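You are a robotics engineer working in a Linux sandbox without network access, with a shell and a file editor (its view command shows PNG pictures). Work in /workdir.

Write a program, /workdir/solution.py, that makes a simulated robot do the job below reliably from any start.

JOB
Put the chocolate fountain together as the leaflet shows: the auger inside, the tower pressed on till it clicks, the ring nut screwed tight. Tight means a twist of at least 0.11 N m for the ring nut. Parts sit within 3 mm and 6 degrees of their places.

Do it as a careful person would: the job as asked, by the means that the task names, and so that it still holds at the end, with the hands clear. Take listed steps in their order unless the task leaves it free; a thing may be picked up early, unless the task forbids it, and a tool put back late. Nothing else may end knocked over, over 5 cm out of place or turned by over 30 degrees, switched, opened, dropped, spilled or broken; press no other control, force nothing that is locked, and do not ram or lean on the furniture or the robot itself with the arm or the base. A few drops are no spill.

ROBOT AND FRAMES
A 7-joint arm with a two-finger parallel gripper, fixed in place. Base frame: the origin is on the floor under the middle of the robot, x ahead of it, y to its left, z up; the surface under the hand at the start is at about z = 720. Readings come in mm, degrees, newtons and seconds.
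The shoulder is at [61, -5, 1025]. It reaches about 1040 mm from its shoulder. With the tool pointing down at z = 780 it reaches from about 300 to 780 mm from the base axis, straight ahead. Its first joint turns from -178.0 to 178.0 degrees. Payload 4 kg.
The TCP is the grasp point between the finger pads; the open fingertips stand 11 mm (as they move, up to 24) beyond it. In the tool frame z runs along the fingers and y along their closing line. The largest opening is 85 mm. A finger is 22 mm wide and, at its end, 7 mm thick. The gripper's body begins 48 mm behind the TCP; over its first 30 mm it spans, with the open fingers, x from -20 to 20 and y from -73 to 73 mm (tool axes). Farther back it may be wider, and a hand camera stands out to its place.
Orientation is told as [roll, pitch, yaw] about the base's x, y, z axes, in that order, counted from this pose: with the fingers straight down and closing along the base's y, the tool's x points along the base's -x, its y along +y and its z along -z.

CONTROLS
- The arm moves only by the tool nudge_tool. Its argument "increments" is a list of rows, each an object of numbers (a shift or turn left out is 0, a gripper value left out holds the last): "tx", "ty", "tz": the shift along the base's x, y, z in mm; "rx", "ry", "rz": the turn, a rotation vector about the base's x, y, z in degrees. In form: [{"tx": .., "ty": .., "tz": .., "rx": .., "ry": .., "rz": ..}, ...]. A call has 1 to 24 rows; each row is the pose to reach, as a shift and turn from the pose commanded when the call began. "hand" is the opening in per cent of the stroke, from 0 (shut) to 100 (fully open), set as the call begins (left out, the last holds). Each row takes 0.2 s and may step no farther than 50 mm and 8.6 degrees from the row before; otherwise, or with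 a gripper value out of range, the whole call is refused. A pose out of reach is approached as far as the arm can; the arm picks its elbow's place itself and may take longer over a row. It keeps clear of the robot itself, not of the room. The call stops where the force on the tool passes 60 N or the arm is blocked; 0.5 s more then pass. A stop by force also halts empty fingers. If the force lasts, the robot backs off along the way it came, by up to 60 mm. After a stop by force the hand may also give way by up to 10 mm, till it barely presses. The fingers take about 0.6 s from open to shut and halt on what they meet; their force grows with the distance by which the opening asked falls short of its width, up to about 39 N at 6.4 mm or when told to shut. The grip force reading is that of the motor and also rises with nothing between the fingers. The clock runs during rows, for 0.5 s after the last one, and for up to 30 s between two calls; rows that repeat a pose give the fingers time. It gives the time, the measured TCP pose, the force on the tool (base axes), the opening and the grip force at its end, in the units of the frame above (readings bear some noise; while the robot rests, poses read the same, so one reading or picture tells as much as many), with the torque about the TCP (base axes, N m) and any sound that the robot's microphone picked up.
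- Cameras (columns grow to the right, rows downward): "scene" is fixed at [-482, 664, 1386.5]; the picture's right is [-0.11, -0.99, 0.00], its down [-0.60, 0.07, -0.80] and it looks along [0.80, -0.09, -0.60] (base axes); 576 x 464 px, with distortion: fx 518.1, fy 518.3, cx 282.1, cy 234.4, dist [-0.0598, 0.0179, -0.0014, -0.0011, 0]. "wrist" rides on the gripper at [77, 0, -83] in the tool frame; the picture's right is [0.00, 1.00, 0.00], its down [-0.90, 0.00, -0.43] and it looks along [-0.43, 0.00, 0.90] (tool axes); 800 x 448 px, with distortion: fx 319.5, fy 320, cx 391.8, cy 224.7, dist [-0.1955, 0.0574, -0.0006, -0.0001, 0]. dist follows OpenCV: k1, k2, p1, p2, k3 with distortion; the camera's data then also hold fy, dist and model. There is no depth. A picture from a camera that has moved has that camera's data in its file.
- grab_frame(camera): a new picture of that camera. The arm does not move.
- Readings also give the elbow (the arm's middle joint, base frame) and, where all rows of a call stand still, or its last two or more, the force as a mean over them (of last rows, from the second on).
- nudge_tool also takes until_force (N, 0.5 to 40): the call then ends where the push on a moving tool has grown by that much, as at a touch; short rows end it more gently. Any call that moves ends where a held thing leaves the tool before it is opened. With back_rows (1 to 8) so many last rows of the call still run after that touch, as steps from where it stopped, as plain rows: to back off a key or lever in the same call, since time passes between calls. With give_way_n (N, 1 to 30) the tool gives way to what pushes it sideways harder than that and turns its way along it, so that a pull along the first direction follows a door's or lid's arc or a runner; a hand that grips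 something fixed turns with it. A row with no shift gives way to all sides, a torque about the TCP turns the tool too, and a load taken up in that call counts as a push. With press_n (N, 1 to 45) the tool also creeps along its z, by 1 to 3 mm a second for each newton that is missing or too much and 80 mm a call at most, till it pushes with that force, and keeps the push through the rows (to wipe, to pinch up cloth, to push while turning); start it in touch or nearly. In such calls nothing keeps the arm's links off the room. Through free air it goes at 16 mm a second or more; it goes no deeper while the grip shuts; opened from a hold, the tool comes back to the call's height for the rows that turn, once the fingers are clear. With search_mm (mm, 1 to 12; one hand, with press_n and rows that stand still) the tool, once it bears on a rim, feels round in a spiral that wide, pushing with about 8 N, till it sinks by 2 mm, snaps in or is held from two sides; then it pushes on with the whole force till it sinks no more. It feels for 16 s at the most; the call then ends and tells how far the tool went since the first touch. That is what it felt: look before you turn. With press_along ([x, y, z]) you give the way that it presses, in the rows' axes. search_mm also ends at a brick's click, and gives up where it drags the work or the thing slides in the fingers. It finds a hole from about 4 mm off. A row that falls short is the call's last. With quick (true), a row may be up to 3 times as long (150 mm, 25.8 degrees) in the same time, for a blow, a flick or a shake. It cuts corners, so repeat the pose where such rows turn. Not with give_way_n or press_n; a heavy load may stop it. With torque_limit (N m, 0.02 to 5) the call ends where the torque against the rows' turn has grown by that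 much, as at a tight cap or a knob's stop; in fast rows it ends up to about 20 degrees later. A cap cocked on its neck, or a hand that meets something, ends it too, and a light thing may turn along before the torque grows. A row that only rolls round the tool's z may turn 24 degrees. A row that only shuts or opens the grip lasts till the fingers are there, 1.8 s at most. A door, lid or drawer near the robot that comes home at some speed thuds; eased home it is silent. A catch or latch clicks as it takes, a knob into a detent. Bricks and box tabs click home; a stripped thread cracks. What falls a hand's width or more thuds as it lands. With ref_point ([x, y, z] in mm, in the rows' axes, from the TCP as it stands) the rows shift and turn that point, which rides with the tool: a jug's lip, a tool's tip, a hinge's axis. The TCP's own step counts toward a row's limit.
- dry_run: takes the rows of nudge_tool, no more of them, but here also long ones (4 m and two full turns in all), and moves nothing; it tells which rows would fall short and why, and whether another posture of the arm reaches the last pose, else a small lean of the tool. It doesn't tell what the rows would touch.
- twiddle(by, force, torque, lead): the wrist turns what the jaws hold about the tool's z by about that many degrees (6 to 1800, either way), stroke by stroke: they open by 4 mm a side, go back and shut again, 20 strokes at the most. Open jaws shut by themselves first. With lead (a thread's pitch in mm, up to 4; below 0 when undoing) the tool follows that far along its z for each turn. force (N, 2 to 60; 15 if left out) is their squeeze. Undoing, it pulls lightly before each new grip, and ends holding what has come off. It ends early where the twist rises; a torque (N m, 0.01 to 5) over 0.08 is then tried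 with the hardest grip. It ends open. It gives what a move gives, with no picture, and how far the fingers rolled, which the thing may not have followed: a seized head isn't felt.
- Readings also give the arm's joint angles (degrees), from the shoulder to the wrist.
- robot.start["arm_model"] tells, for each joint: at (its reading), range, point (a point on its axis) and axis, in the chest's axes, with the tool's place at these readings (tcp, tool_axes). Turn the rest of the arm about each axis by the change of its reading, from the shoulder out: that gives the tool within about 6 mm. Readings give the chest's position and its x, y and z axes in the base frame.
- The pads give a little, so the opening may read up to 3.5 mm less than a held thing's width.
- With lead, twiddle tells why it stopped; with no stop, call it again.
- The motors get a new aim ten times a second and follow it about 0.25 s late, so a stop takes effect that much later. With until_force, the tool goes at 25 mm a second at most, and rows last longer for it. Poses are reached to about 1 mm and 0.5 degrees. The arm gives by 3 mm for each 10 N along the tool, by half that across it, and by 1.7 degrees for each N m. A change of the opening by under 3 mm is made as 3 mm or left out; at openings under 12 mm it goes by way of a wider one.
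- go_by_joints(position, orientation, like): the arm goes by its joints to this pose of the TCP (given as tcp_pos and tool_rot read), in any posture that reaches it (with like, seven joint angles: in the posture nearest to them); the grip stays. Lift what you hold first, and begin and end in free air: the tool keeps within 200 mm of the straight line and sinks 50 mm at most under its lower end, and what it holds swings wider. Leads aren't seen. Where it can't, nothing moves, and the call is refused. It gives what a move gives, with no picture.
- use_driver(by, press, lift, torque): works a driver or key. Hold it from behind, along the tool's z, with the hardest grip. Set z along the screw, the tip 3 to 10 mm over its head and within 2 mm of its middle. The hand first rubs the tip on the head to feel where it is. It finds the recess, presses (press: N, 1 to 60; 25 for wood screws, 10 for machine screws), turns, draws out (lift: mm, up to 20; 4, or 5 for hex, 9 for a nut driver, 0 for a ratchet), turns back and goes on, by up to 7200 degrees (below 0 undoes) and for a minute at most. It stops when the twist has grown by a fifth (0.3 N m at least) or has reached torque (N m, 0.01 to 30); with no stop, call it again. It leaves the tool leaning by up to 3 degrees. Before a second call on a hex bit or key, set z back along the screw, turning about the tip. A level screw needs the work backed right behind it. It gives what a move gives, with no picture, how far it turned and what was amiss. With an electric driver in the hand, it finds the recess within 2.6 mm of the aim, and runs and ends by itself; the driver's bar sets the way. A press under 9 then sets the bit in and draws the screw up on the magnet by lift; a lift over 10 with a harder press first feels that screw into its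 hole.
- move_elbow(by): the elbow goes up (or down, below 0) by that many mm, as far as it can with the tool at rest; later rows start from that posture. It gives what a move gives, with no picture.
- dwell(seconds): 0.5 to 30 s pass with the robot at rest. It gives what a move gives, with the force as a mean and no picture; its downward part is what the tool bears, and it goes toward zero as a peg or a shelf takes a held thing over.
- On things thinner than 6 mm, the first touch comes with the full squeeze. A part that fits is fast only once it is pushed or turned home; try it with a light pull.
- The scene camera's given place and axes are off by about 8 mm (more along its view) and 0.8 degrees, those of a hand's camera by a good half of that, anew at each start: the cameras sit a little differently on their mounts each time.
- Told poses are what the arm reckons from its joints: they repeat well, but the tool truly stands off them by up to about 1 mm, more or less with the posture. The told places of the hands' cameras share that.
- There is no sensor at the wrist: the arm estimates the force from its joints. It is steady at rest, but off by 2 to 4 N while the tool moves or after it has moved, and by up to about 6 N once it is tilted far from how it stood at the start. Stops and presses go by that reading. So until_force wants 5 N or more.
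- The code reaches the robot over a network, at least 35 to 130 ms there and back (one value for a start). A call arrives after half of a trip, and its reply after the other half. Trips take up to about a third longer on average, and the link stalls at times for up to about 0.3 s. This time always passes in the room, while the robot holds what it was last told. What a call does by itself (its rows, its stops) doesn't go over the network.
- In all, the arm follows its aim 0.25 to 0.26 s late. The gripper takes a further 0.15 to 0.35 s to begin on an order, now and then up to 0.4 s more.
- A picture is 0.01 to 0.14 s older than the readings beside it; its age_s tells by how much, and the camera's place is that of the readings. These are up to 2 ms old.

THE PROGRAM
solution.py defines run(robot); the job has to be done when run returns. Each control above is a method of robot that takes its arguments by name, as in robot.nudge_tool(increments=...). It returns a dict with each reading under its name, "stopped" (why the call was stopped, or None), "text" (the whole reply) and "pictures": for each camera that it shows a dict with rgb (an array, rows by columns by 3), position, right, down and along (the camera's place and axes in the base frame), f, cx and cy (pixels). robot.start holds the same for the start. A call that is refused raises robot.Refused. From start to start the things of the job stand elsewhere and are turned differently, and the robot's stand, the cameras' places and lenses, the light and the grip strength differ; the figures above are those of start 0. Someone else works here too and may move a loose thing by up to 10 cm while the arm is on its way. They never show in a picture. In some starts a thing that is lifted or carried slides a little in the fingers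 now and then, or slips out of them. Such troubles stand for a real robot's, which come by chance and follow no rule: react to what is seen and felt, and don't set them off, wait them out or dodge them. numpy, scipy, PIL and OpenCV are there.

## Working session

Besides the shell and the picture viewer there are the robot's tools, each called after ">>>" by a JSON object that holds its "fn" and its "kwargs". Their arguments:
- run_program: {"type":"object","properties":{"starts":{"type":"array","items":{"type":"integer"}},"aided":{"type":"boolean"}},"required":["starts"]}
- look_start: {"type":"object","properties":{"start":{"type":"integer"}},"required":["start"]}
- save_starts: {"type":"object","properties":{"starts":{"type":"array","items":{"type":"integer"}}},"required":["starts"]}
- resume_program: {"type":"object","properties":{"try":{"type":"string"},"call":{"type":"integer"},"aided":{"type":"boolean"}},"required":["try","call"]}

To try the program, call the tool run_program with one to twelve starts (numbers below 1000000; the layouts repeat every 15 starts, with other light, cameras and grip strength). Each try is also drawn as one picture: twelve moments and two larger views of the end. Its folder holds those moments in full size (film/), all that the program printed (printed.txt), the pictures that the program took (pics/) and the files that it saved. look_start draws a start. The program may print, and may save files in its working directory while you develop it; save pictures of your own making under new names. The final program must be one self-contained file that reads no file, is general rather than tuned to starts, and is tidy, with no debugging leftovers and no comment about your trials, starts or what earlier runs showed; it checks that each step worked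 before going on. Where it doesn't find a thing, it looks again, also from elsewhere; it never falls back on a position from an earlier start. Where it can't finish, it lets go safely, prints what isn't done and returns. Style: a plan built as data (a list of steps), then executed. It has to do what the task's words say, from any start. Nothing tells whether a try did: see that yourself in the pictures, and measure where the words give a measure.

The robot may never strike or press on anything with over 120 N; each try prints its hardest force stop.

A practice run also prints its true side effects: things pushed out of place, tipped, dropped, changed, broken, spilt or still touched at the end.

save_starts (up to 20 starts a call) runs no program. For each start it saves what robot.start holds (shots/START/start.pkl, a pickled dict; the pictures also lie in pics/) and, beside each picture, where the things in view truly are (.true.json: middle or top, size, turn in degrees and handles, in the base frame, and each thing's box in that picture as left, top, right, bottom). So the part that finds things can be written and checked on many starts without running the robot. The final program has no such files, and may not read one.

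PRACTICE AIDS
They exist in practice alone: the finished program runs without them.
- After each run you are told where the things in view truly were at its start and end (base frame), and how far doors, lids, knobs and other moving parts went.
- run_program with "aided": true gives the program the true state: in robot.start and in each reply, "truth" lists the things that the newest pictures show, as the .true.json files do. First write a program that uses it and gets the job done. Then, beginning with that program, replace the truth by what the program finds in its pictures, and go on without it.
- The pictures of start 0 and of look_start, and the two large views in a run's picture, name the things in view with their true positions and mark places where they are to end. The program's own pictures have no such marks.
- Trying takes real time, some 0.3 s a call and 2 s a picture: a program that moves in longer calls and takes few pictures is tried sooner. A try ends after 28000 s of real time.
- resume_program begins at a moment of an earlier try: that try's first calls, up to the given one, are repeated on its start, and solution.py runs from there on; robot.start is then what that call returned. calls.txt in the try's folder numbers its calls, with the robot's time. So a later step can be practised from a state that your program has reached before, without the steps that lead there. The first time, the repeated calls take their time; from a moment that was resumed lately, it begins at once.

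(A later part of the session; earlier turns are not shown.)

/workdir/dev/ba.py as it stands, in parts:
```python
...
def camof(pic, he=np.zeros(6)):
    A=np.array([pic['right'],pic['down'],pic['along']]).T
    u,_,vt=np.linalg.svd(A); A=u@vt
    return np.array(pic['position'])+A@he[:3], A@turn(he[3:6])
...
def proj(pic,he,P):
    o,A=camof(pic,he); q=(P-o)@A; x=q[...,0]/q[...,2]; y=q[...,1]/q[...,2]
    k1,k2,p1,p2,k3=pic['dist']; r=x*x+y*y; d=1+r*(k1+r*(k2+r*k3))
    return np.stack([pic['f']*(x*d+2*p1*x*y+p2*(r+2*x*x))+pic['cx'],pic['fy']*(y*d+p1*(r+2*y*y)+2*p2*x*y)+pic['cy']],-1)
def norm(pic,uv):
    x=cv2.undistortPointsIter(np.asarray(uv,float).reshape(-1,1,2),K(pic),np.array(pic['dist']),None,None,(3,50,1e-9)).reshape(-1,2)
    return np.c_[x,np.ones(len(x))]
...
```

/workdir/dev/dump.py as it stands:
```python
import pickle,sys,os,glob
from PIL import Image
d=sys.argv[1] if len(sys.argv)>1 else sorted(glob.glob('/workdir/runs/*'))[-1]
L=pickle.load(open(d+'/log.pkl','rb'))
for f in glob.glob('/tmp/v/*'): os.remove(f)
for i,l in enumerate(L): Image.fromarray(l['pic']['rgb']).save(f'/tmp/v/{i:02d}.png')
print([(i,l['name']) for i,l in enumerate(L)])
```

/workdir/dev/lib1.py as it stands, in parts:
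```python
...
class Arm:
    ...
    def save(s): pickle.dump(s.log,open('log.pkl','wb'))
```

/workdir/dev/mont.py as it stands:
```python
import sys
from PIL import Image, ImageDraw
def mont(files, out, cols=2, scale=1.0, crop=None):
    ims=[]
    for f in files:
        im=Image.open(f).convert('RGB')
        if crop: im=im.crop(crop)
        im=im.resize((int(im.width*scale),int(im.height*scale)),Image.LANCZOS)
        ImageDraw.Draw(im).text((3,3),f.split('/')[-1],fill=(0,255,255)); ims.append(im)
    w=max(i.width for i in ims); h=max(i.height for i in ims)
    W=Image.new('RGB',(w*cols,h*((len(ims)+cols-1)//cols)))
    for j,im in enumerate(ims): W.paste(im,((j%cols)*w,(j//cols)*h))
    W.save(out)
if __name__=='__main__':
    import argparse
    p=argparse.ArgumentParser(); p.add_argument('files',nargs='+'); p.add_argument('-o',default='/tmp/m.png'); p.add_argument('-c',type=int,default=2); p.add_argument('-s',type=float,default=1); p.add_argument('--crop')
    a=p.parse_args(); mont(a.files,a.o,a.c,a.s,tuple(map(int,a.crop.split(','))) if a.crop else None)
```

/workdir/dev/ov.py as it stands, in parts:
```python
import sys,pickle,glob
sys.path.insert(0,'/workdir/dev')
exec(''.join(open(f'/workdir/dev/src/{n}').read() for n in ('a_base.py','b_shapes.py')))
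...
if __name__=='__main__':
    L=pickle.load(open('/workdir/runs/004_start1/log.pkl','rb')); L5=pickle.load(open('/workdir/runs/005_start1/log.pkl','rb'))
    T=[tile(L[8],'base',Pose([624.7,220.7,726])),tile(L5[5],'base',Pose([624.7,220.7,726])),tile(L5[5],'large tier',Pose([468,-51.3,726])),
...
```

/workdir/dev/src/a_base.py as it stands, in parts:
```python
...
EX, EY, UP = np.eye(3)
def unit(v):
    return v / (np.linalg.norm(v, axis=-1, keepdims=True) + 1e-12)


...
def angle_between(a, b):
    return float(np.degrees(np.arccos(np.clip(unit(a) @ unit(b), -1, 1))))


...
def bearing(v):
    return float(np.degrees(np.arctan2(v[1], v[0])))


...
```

View /workdir/start0/pics/000_scene.png

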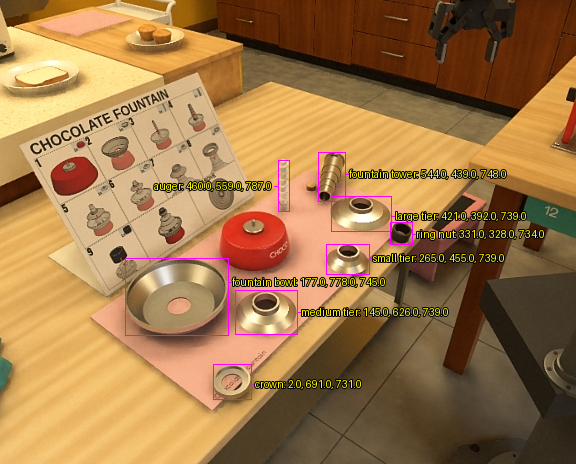

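```bash
cd /workdir; mkdir -p /tmp/v; python3 dev/dump.py runs/004_start1 >/dev/null; python3 dev/mont.py /tmp/v/0[0-3].png /tmp/v/37.png /tmp/v/38.png -c 2 -s 1; cat shots/0/pics/*scene*.true.json | head -60; ls shots/0/pics
```

```text
{"time_s": 0.0, "things": [{"name": "crown", "centre": [2.0, 691.0, 731.0], "size": [57.0, 57.0, 10.0], "yaw": 21.0, "tilt": 0, "foot_top_z": [726.0, 736.0], "box": [213, 364, 251, 399]}, {"name": "fountain bowl", "centre": [177.0, 778.0, 745.0], "size": [176.0, 176.0, 38.0], "yaw": -45.0, "tilt": 0, "foot_top_z": [726.0, 764.0], "box": [125, 258, 228, 335]}, {"name": "auger", "centre": [460.0, 559.0, 787.0], "size": [21.0, 21.0, 122.0], "yaw": -45.0, "tilt": 0, "foot_top_z": [726.0, 848.0], "box": [278, 160, 289, 211]}, {"name": "large tier", "centre": [421.0, 392.0, 739.0], "size": [132.0, 132.0, 27.0], "yaw": -45.0, "tilt": 0, "foot_top_z": [726.0, 753.0], "box": [331, 196, 391, 231]}, {"name": "medium tier", "centre": [145.0, 626.0, 739.0], "size": [106.0, 106.0, 27.0], "yaw": -45.0, "tilt": 0, "foot_top_z": [726.0, 753.0], "box": [235, 290, 297, 334]}, {"name": "small tier", "centre": [265.0, 455.0, 739.0], "size": [82.0, 82.0, 27.0], "yaw": 13.0, "tilt": 0, "foot_top_z": [726.0, 753.0], "box": [326, 244, 369, 274]}, {"name": "fountain tower", "centre": [544.0, 439.0, 748.0], "size": [51.0, 51.0, 146.0], "yaw": 160.0, "tilt": 94, "foot_top_z": [717.0, 779.0], "box": [318, 152, 345, 201]}, {"name": "ring nut", "centre": [331.0, 328.0, 734.0], "size": [40.0, 40.0, 22.0], "yaw": -134.0, "tilt": 11, "foot_top_z": [720.0, 749.0], "box": [390, 222, 412, 244]}]}000_scene.json
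000_scene.png
000_scene.true.json
000_wrist.json
000_wrist.png
000_wrist.true.json
```

View /tmp/m.png

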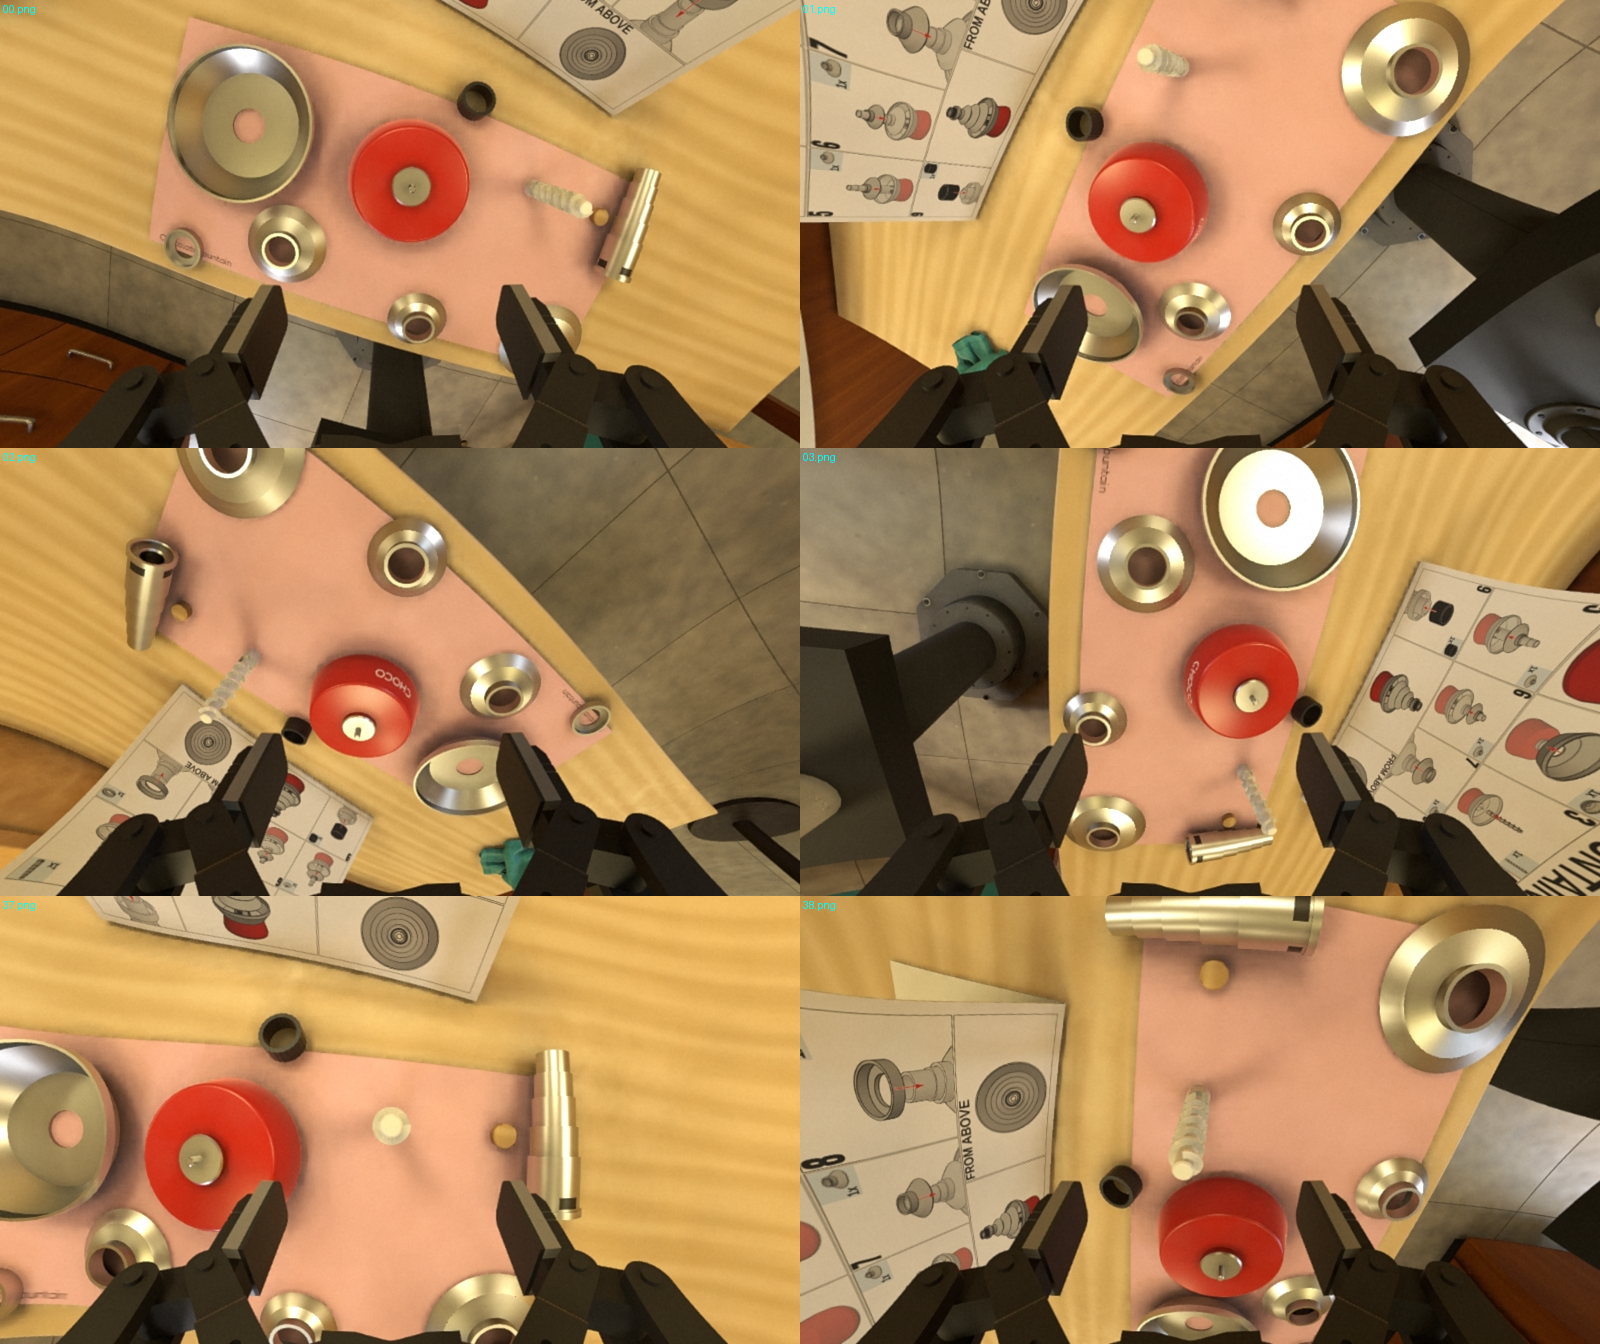

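```bash
cd /workdir; python3 dev/dump.py runs/006_start1; python3 dev/mont.py /tmp/v/*.png -c 3 -s 0.7 -o /tmp/m.png; python3 dev/mont.py shots/{0,1,2,3,4,5,6,7,8,9,10,11,12,13,14}/pics/000_scene.png -c 4 -s 0.8 -o /tmp/m2.png
python3 - <<'E'
import json,glob,numpy as np
for s in range(15):
    T={}
    for f in glob.glob(f'/workdir/shots/{s}/pics/*.true.json'):
        for t in json.load(open(f))['things']: T[t['name']]=t
    b=T.get('chocolate fountain kit board'); l=T.get('chocolate fountain leaflet'); a=T.get('auger'); ba=T.get('fountain base')
    print(s, 'board',b and (b['centre'],b['yaw']), 'leaf',l and (l['centre'],l['yaw'],l['size']),'auger',a and (a['centre'],a['yaw']), 'base',ba and ba['centre'])
E
```

```text
[(0, ''), (1, 'auger at'), (2, 'auger held'), (3, 'auger high'), (4, ''), (5, 'auger over'), (6, 'auger down'), (7, ''), (8, 'auger free'), (9, 'tower pre')]
0 board None leaf None auger ([460.0, 559.0, 787.0], -45.0) base None
1 board ([580.0, 220.0, 730.0], -90.0) leaf None auger ([670.0, 70.0, 787.0], -90.0) base [625.0, 220.0, 763.0]
2 board ([530.0, 120.0, 730.0], -90.0) leaf None auger ([620.0, -30.0, 787.0], -91.0) base [575.0, 120.0, 763.0]
3 board ([255.0, 636.0, 730.0], -45.0) leaf None auger ([424.0, 594.0, 787.0], -45.0) base [287.0, 668.0, 763.0]
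4 board ([630.0, 170.0, 730.0], -90.0) leaf None auger ([720.0, 20.0, 787.0], -89.0) base [675.0, 170.0, 763.0]
5 board ([530.0, 170.0, 730.0], -90.0) leaf None auger ([620.0, 20.0, 787.0], -90.0) base [575.0, 170.0, 763.0]
6 board None leaf None auger ([460.0, 417.0, 787.0], -45.0) base None
7 board None leaf None auger ([566.0, 453.0, 787.0], -45.0) base None
8 board ([530.0, 170.0, 730.0], -90.0) leaf None auger ([620.0, 20.0, 787.0], -90.0) base [575.0, 170.0, 763.0]
9 board ([361.0, 460.0, 730.0], -45.0) leaf None auger ([530.0, 417.0, 787.0], -45.0) base [393.0, 491.0, 763.0]
10 board None leaf None auger ([670.0, 70.0, 787.0], -90.0) base None
11 board None leaf None auger ([495.0, 452.0, 787.0], -45.0) base None
12 board None leaf None auger ([670.0, 120.0, 787.0], -90.0) base None
13 board None leaf None auger ([566.0, 452.0, 787.0], -45.0) base None
14 board ([530.0, 220.0, 730.0], -90.0) leaf None auger ([620.0, 70.0, 787.0], -90.0) base [575.0, 220.0, 763.0]
```

View /tmp/m.png

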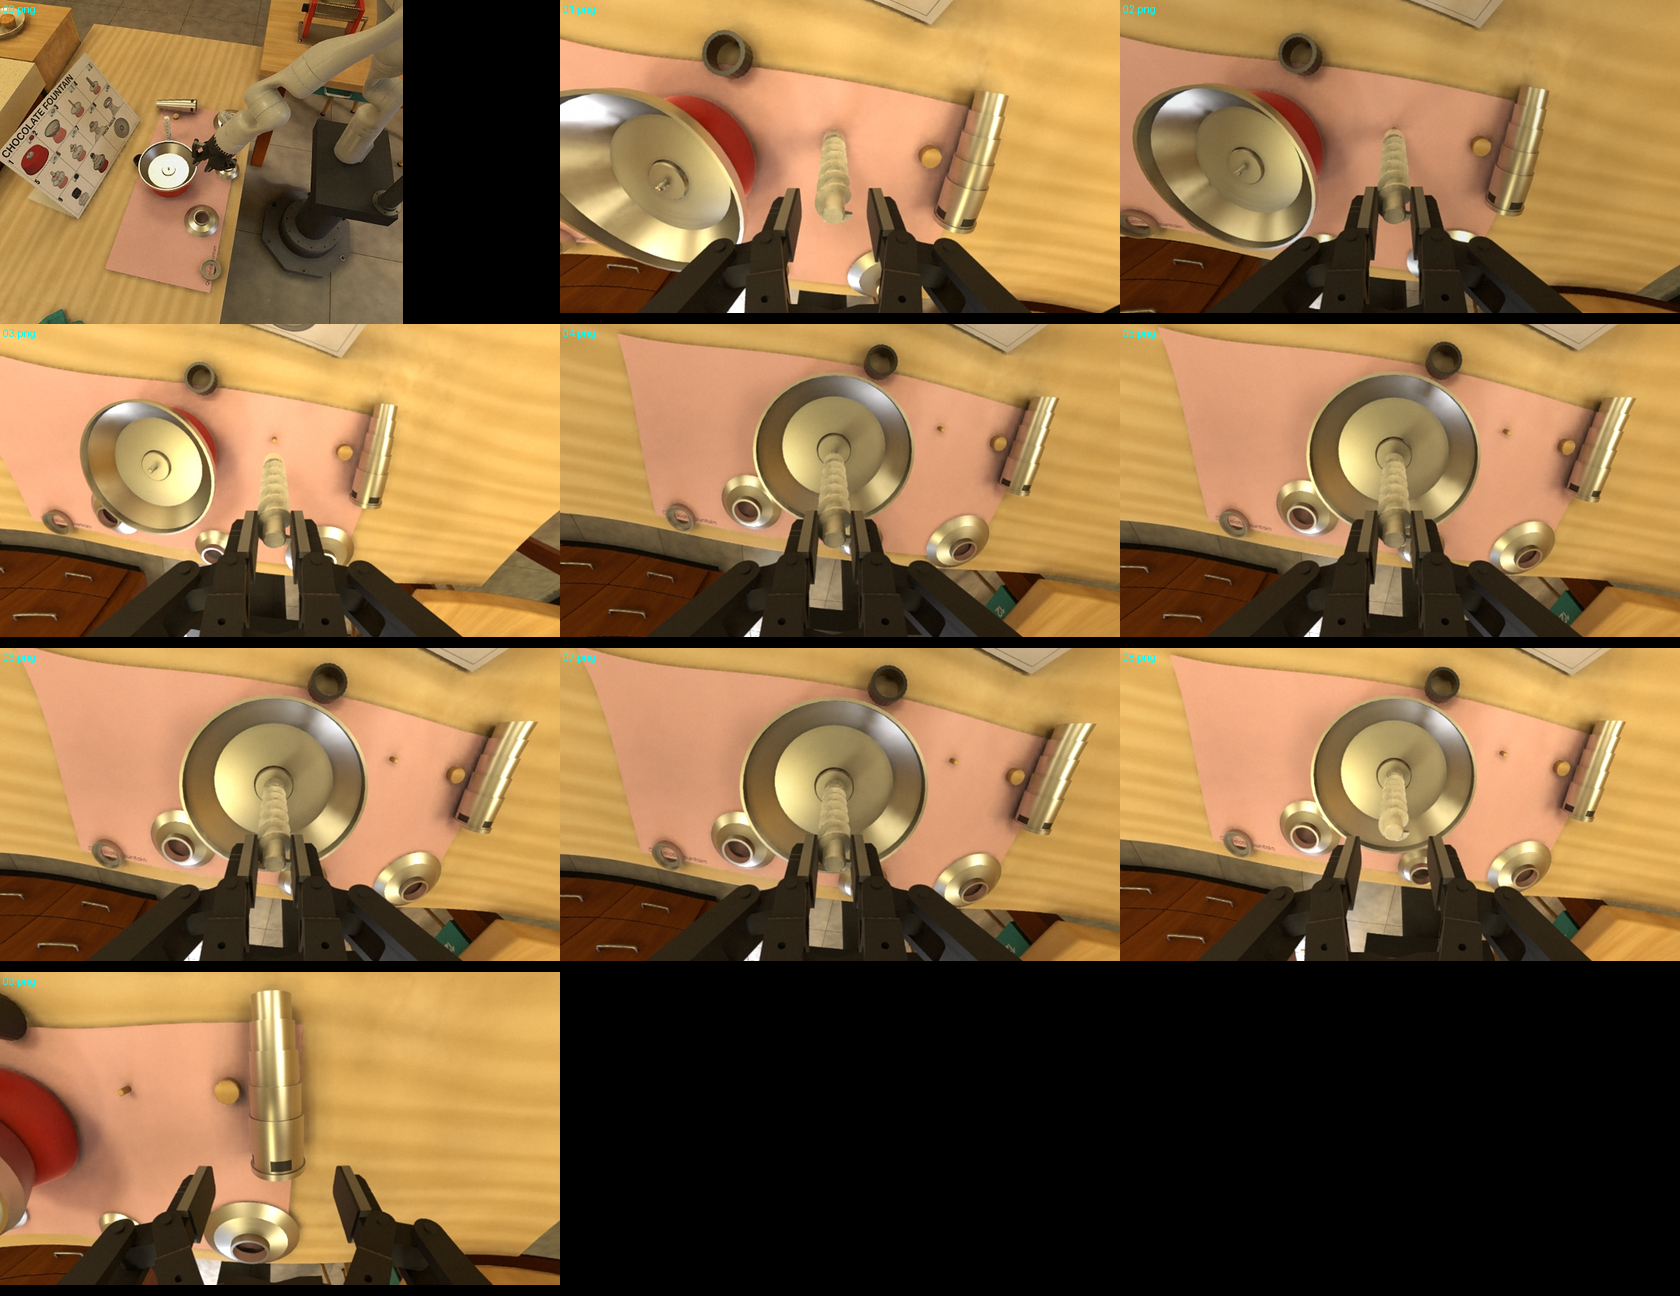

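View /tmp/m2.png

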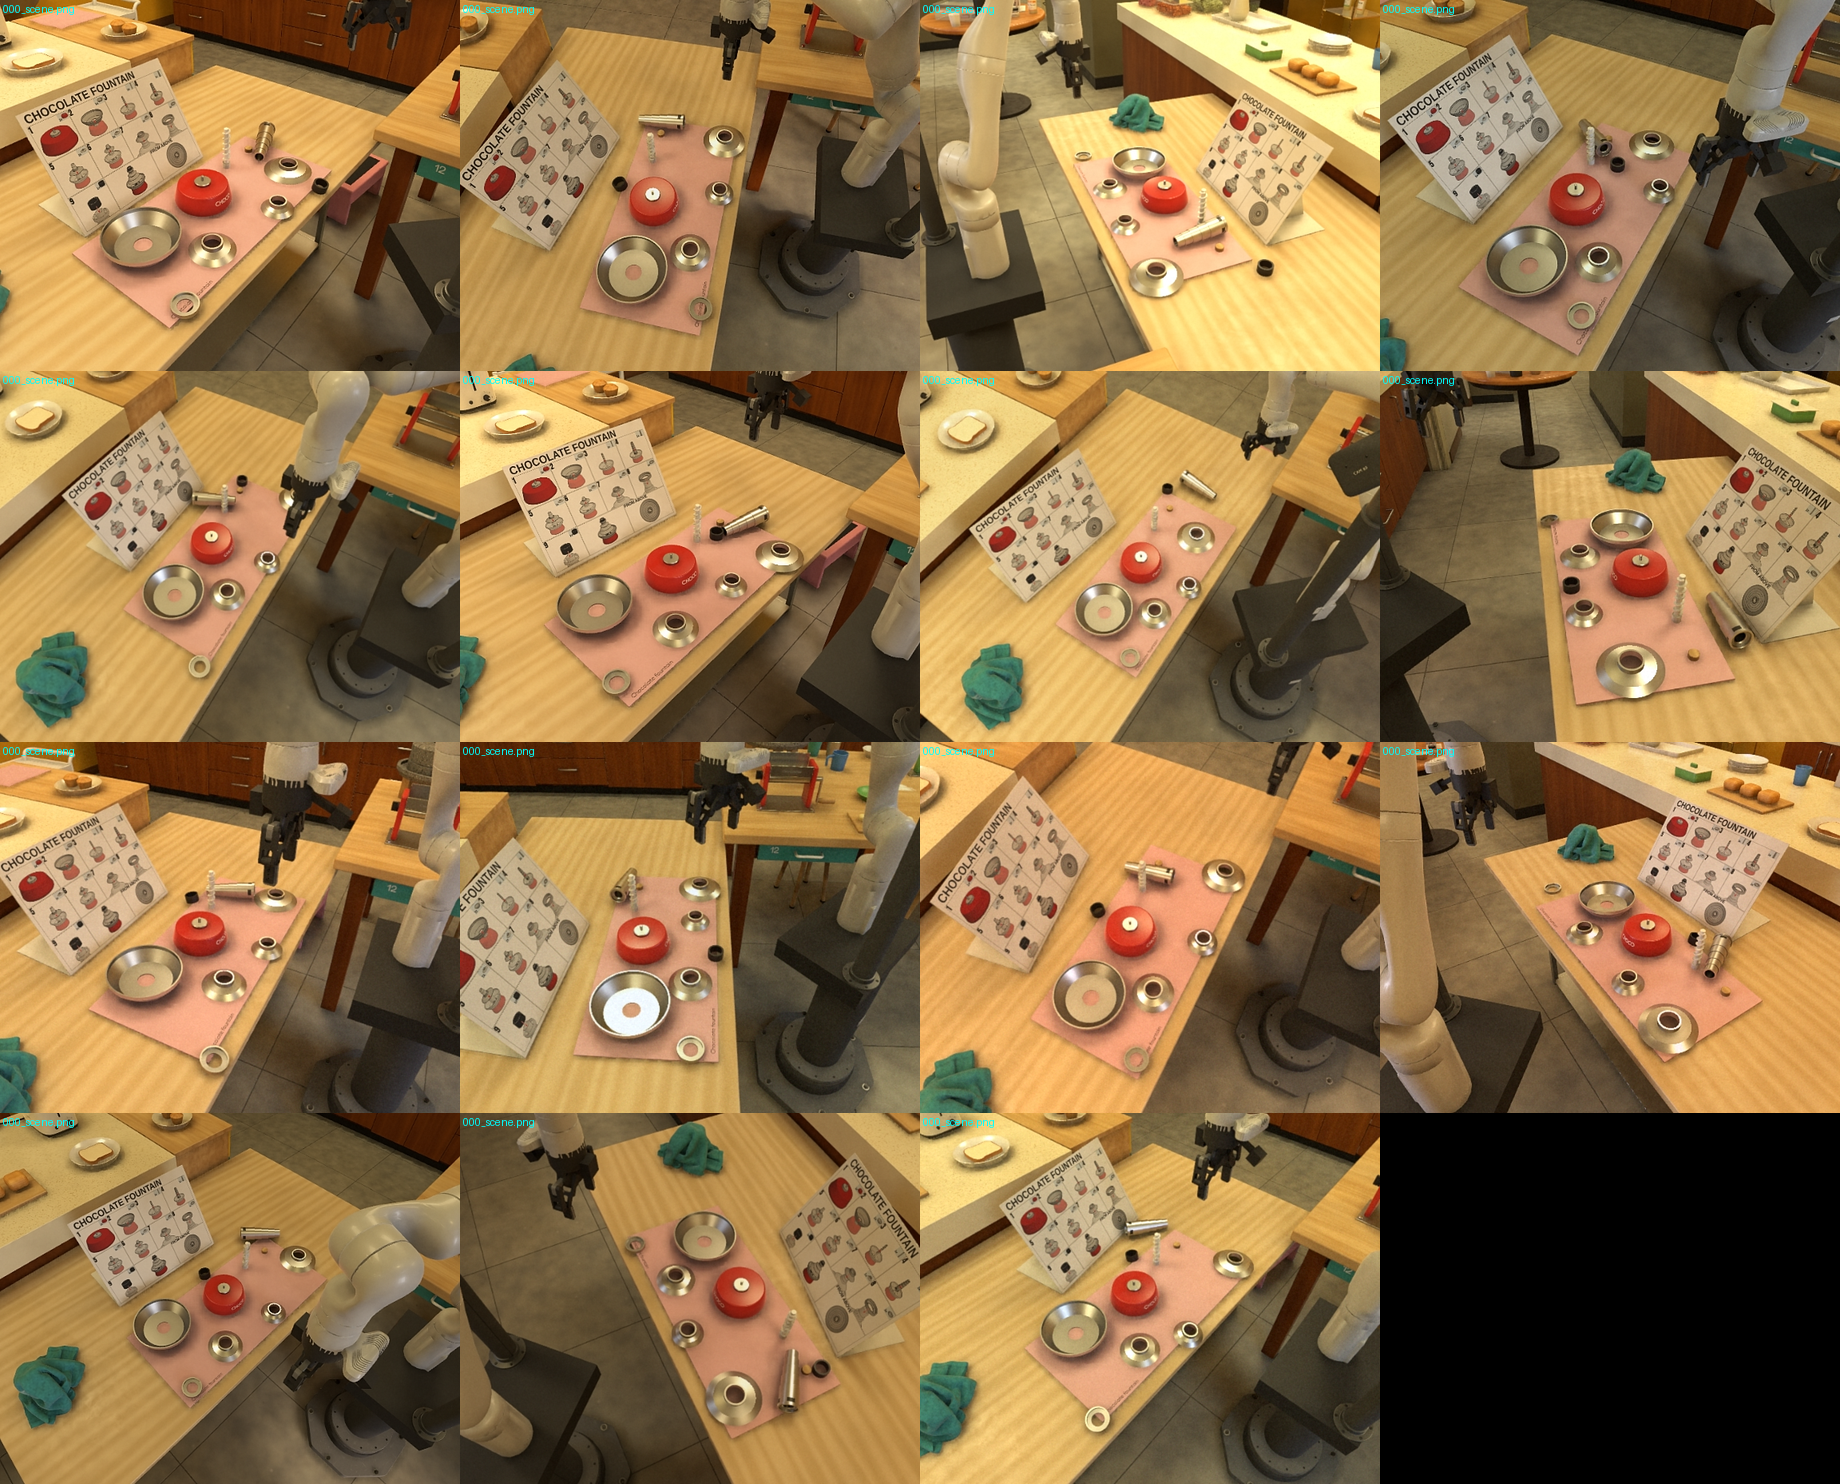

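```bash
cd /workdir; cat > /tmp/a.py <<'E'
import sys,pickle
sys.path.insert(0,'/workdir/dev')
from ov import *
L4=pickle.load(open('/workdir/runs/004_start1/log.pkl','rb')); L5=pickle.load(open('/workdir/runs/005_start1/log.pkl','rb')); L6=pickle.load(open('/workdir/runs/006_start1/log.pkl','rb')); L7=pickle.load(open('/workdir/runs/007_start1/log.pkl','rb'))
print([(i,l['name']) for i,l in enumerate(L7)])
def strip(l,p,k=5.5):
    o,A=camof(l['pic'],he); d=o-p; d[2]=0; d=unit(d); s=np.cross(UP,d)
    u=np.arange(-25,25,1/k); z=np.arange(135,-15,-1/k)
    P=p+u[None,:,None]*s+z[:,None,None]*UP
    uv=proj(l['pic'],he,P).astype(np.float32); im=cv2.remap(l['pic']['rgb'],uv[...,0],uv[...,1],cv2.INTER_CUBIC)
    im=np.clip((im.astype(float)-np.percentile(im,5))*255/(np.percentile(im,99.5)-np.percentile(im,5)),0,255).astype(np.uint8)
    for zz in range(0,131,10):
        y=int((135-zz)*k); cv2.line(im,(0,y),(12,y),(0,0,255),1); cv2.putText(im,str(zz),(14,y+4),0,0.35,(0,0,255))
    for uu in (-10.5,-7,0,7,10.5): cv2.line(im,(int((uu+25)*k),0),(int((uu+25)*k),25),(0,0,255),1)
    print(round(bearing(d)),round(angle_between(o-p-60*UP,UP)),round(np.linalg.norm(o-p-60*UP)))
    return im
a=np.array([670,70.6,726.]); b=np.array([624.7,220.7,786])
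T=[strip(L6[1],a),strip(L5[5],a),strip(L4[38],a),strip(L4[39],a)]+[strip(L7[i],b) for i in (3,4)]
Image.fromarray(np.hstack(T)).save('/tmp/m.png')
E
python3 /tmp/a.py
```

```text
[(0, ''), (1, 'pre'), (2, 'at'), (3, 'closed'), (4, 'held'), (5, 'upright'), (6, ''), (7, 'over'), (8, 'half'), (9, 'near'), (10, 'touch'), (11, ''), (12, ''), (13, ''), (14, ''), (15, '')]
9 27 177
95 26 113
-94 26 236
106 26 237
-62 96 335
-62 86 333/tmp/a.py:11: RuntimeWarning: invalid value encountered in divide
  im=np.clip((im.astype(float)-np.percentile(im,5))*255/(np.percentile(im,99.5)-np.percentile(im,5)),0,255).astype(np.uint8)
/tmp/a.py:11: RuntimeWarning: invalid value encountered in cast
  im=np.clip((im.astype(float)-np.percentile(im,5))*255/(np.percentile(im,99.5)-np.percentile(im,5)),0,255).astype(np.uint8)
```

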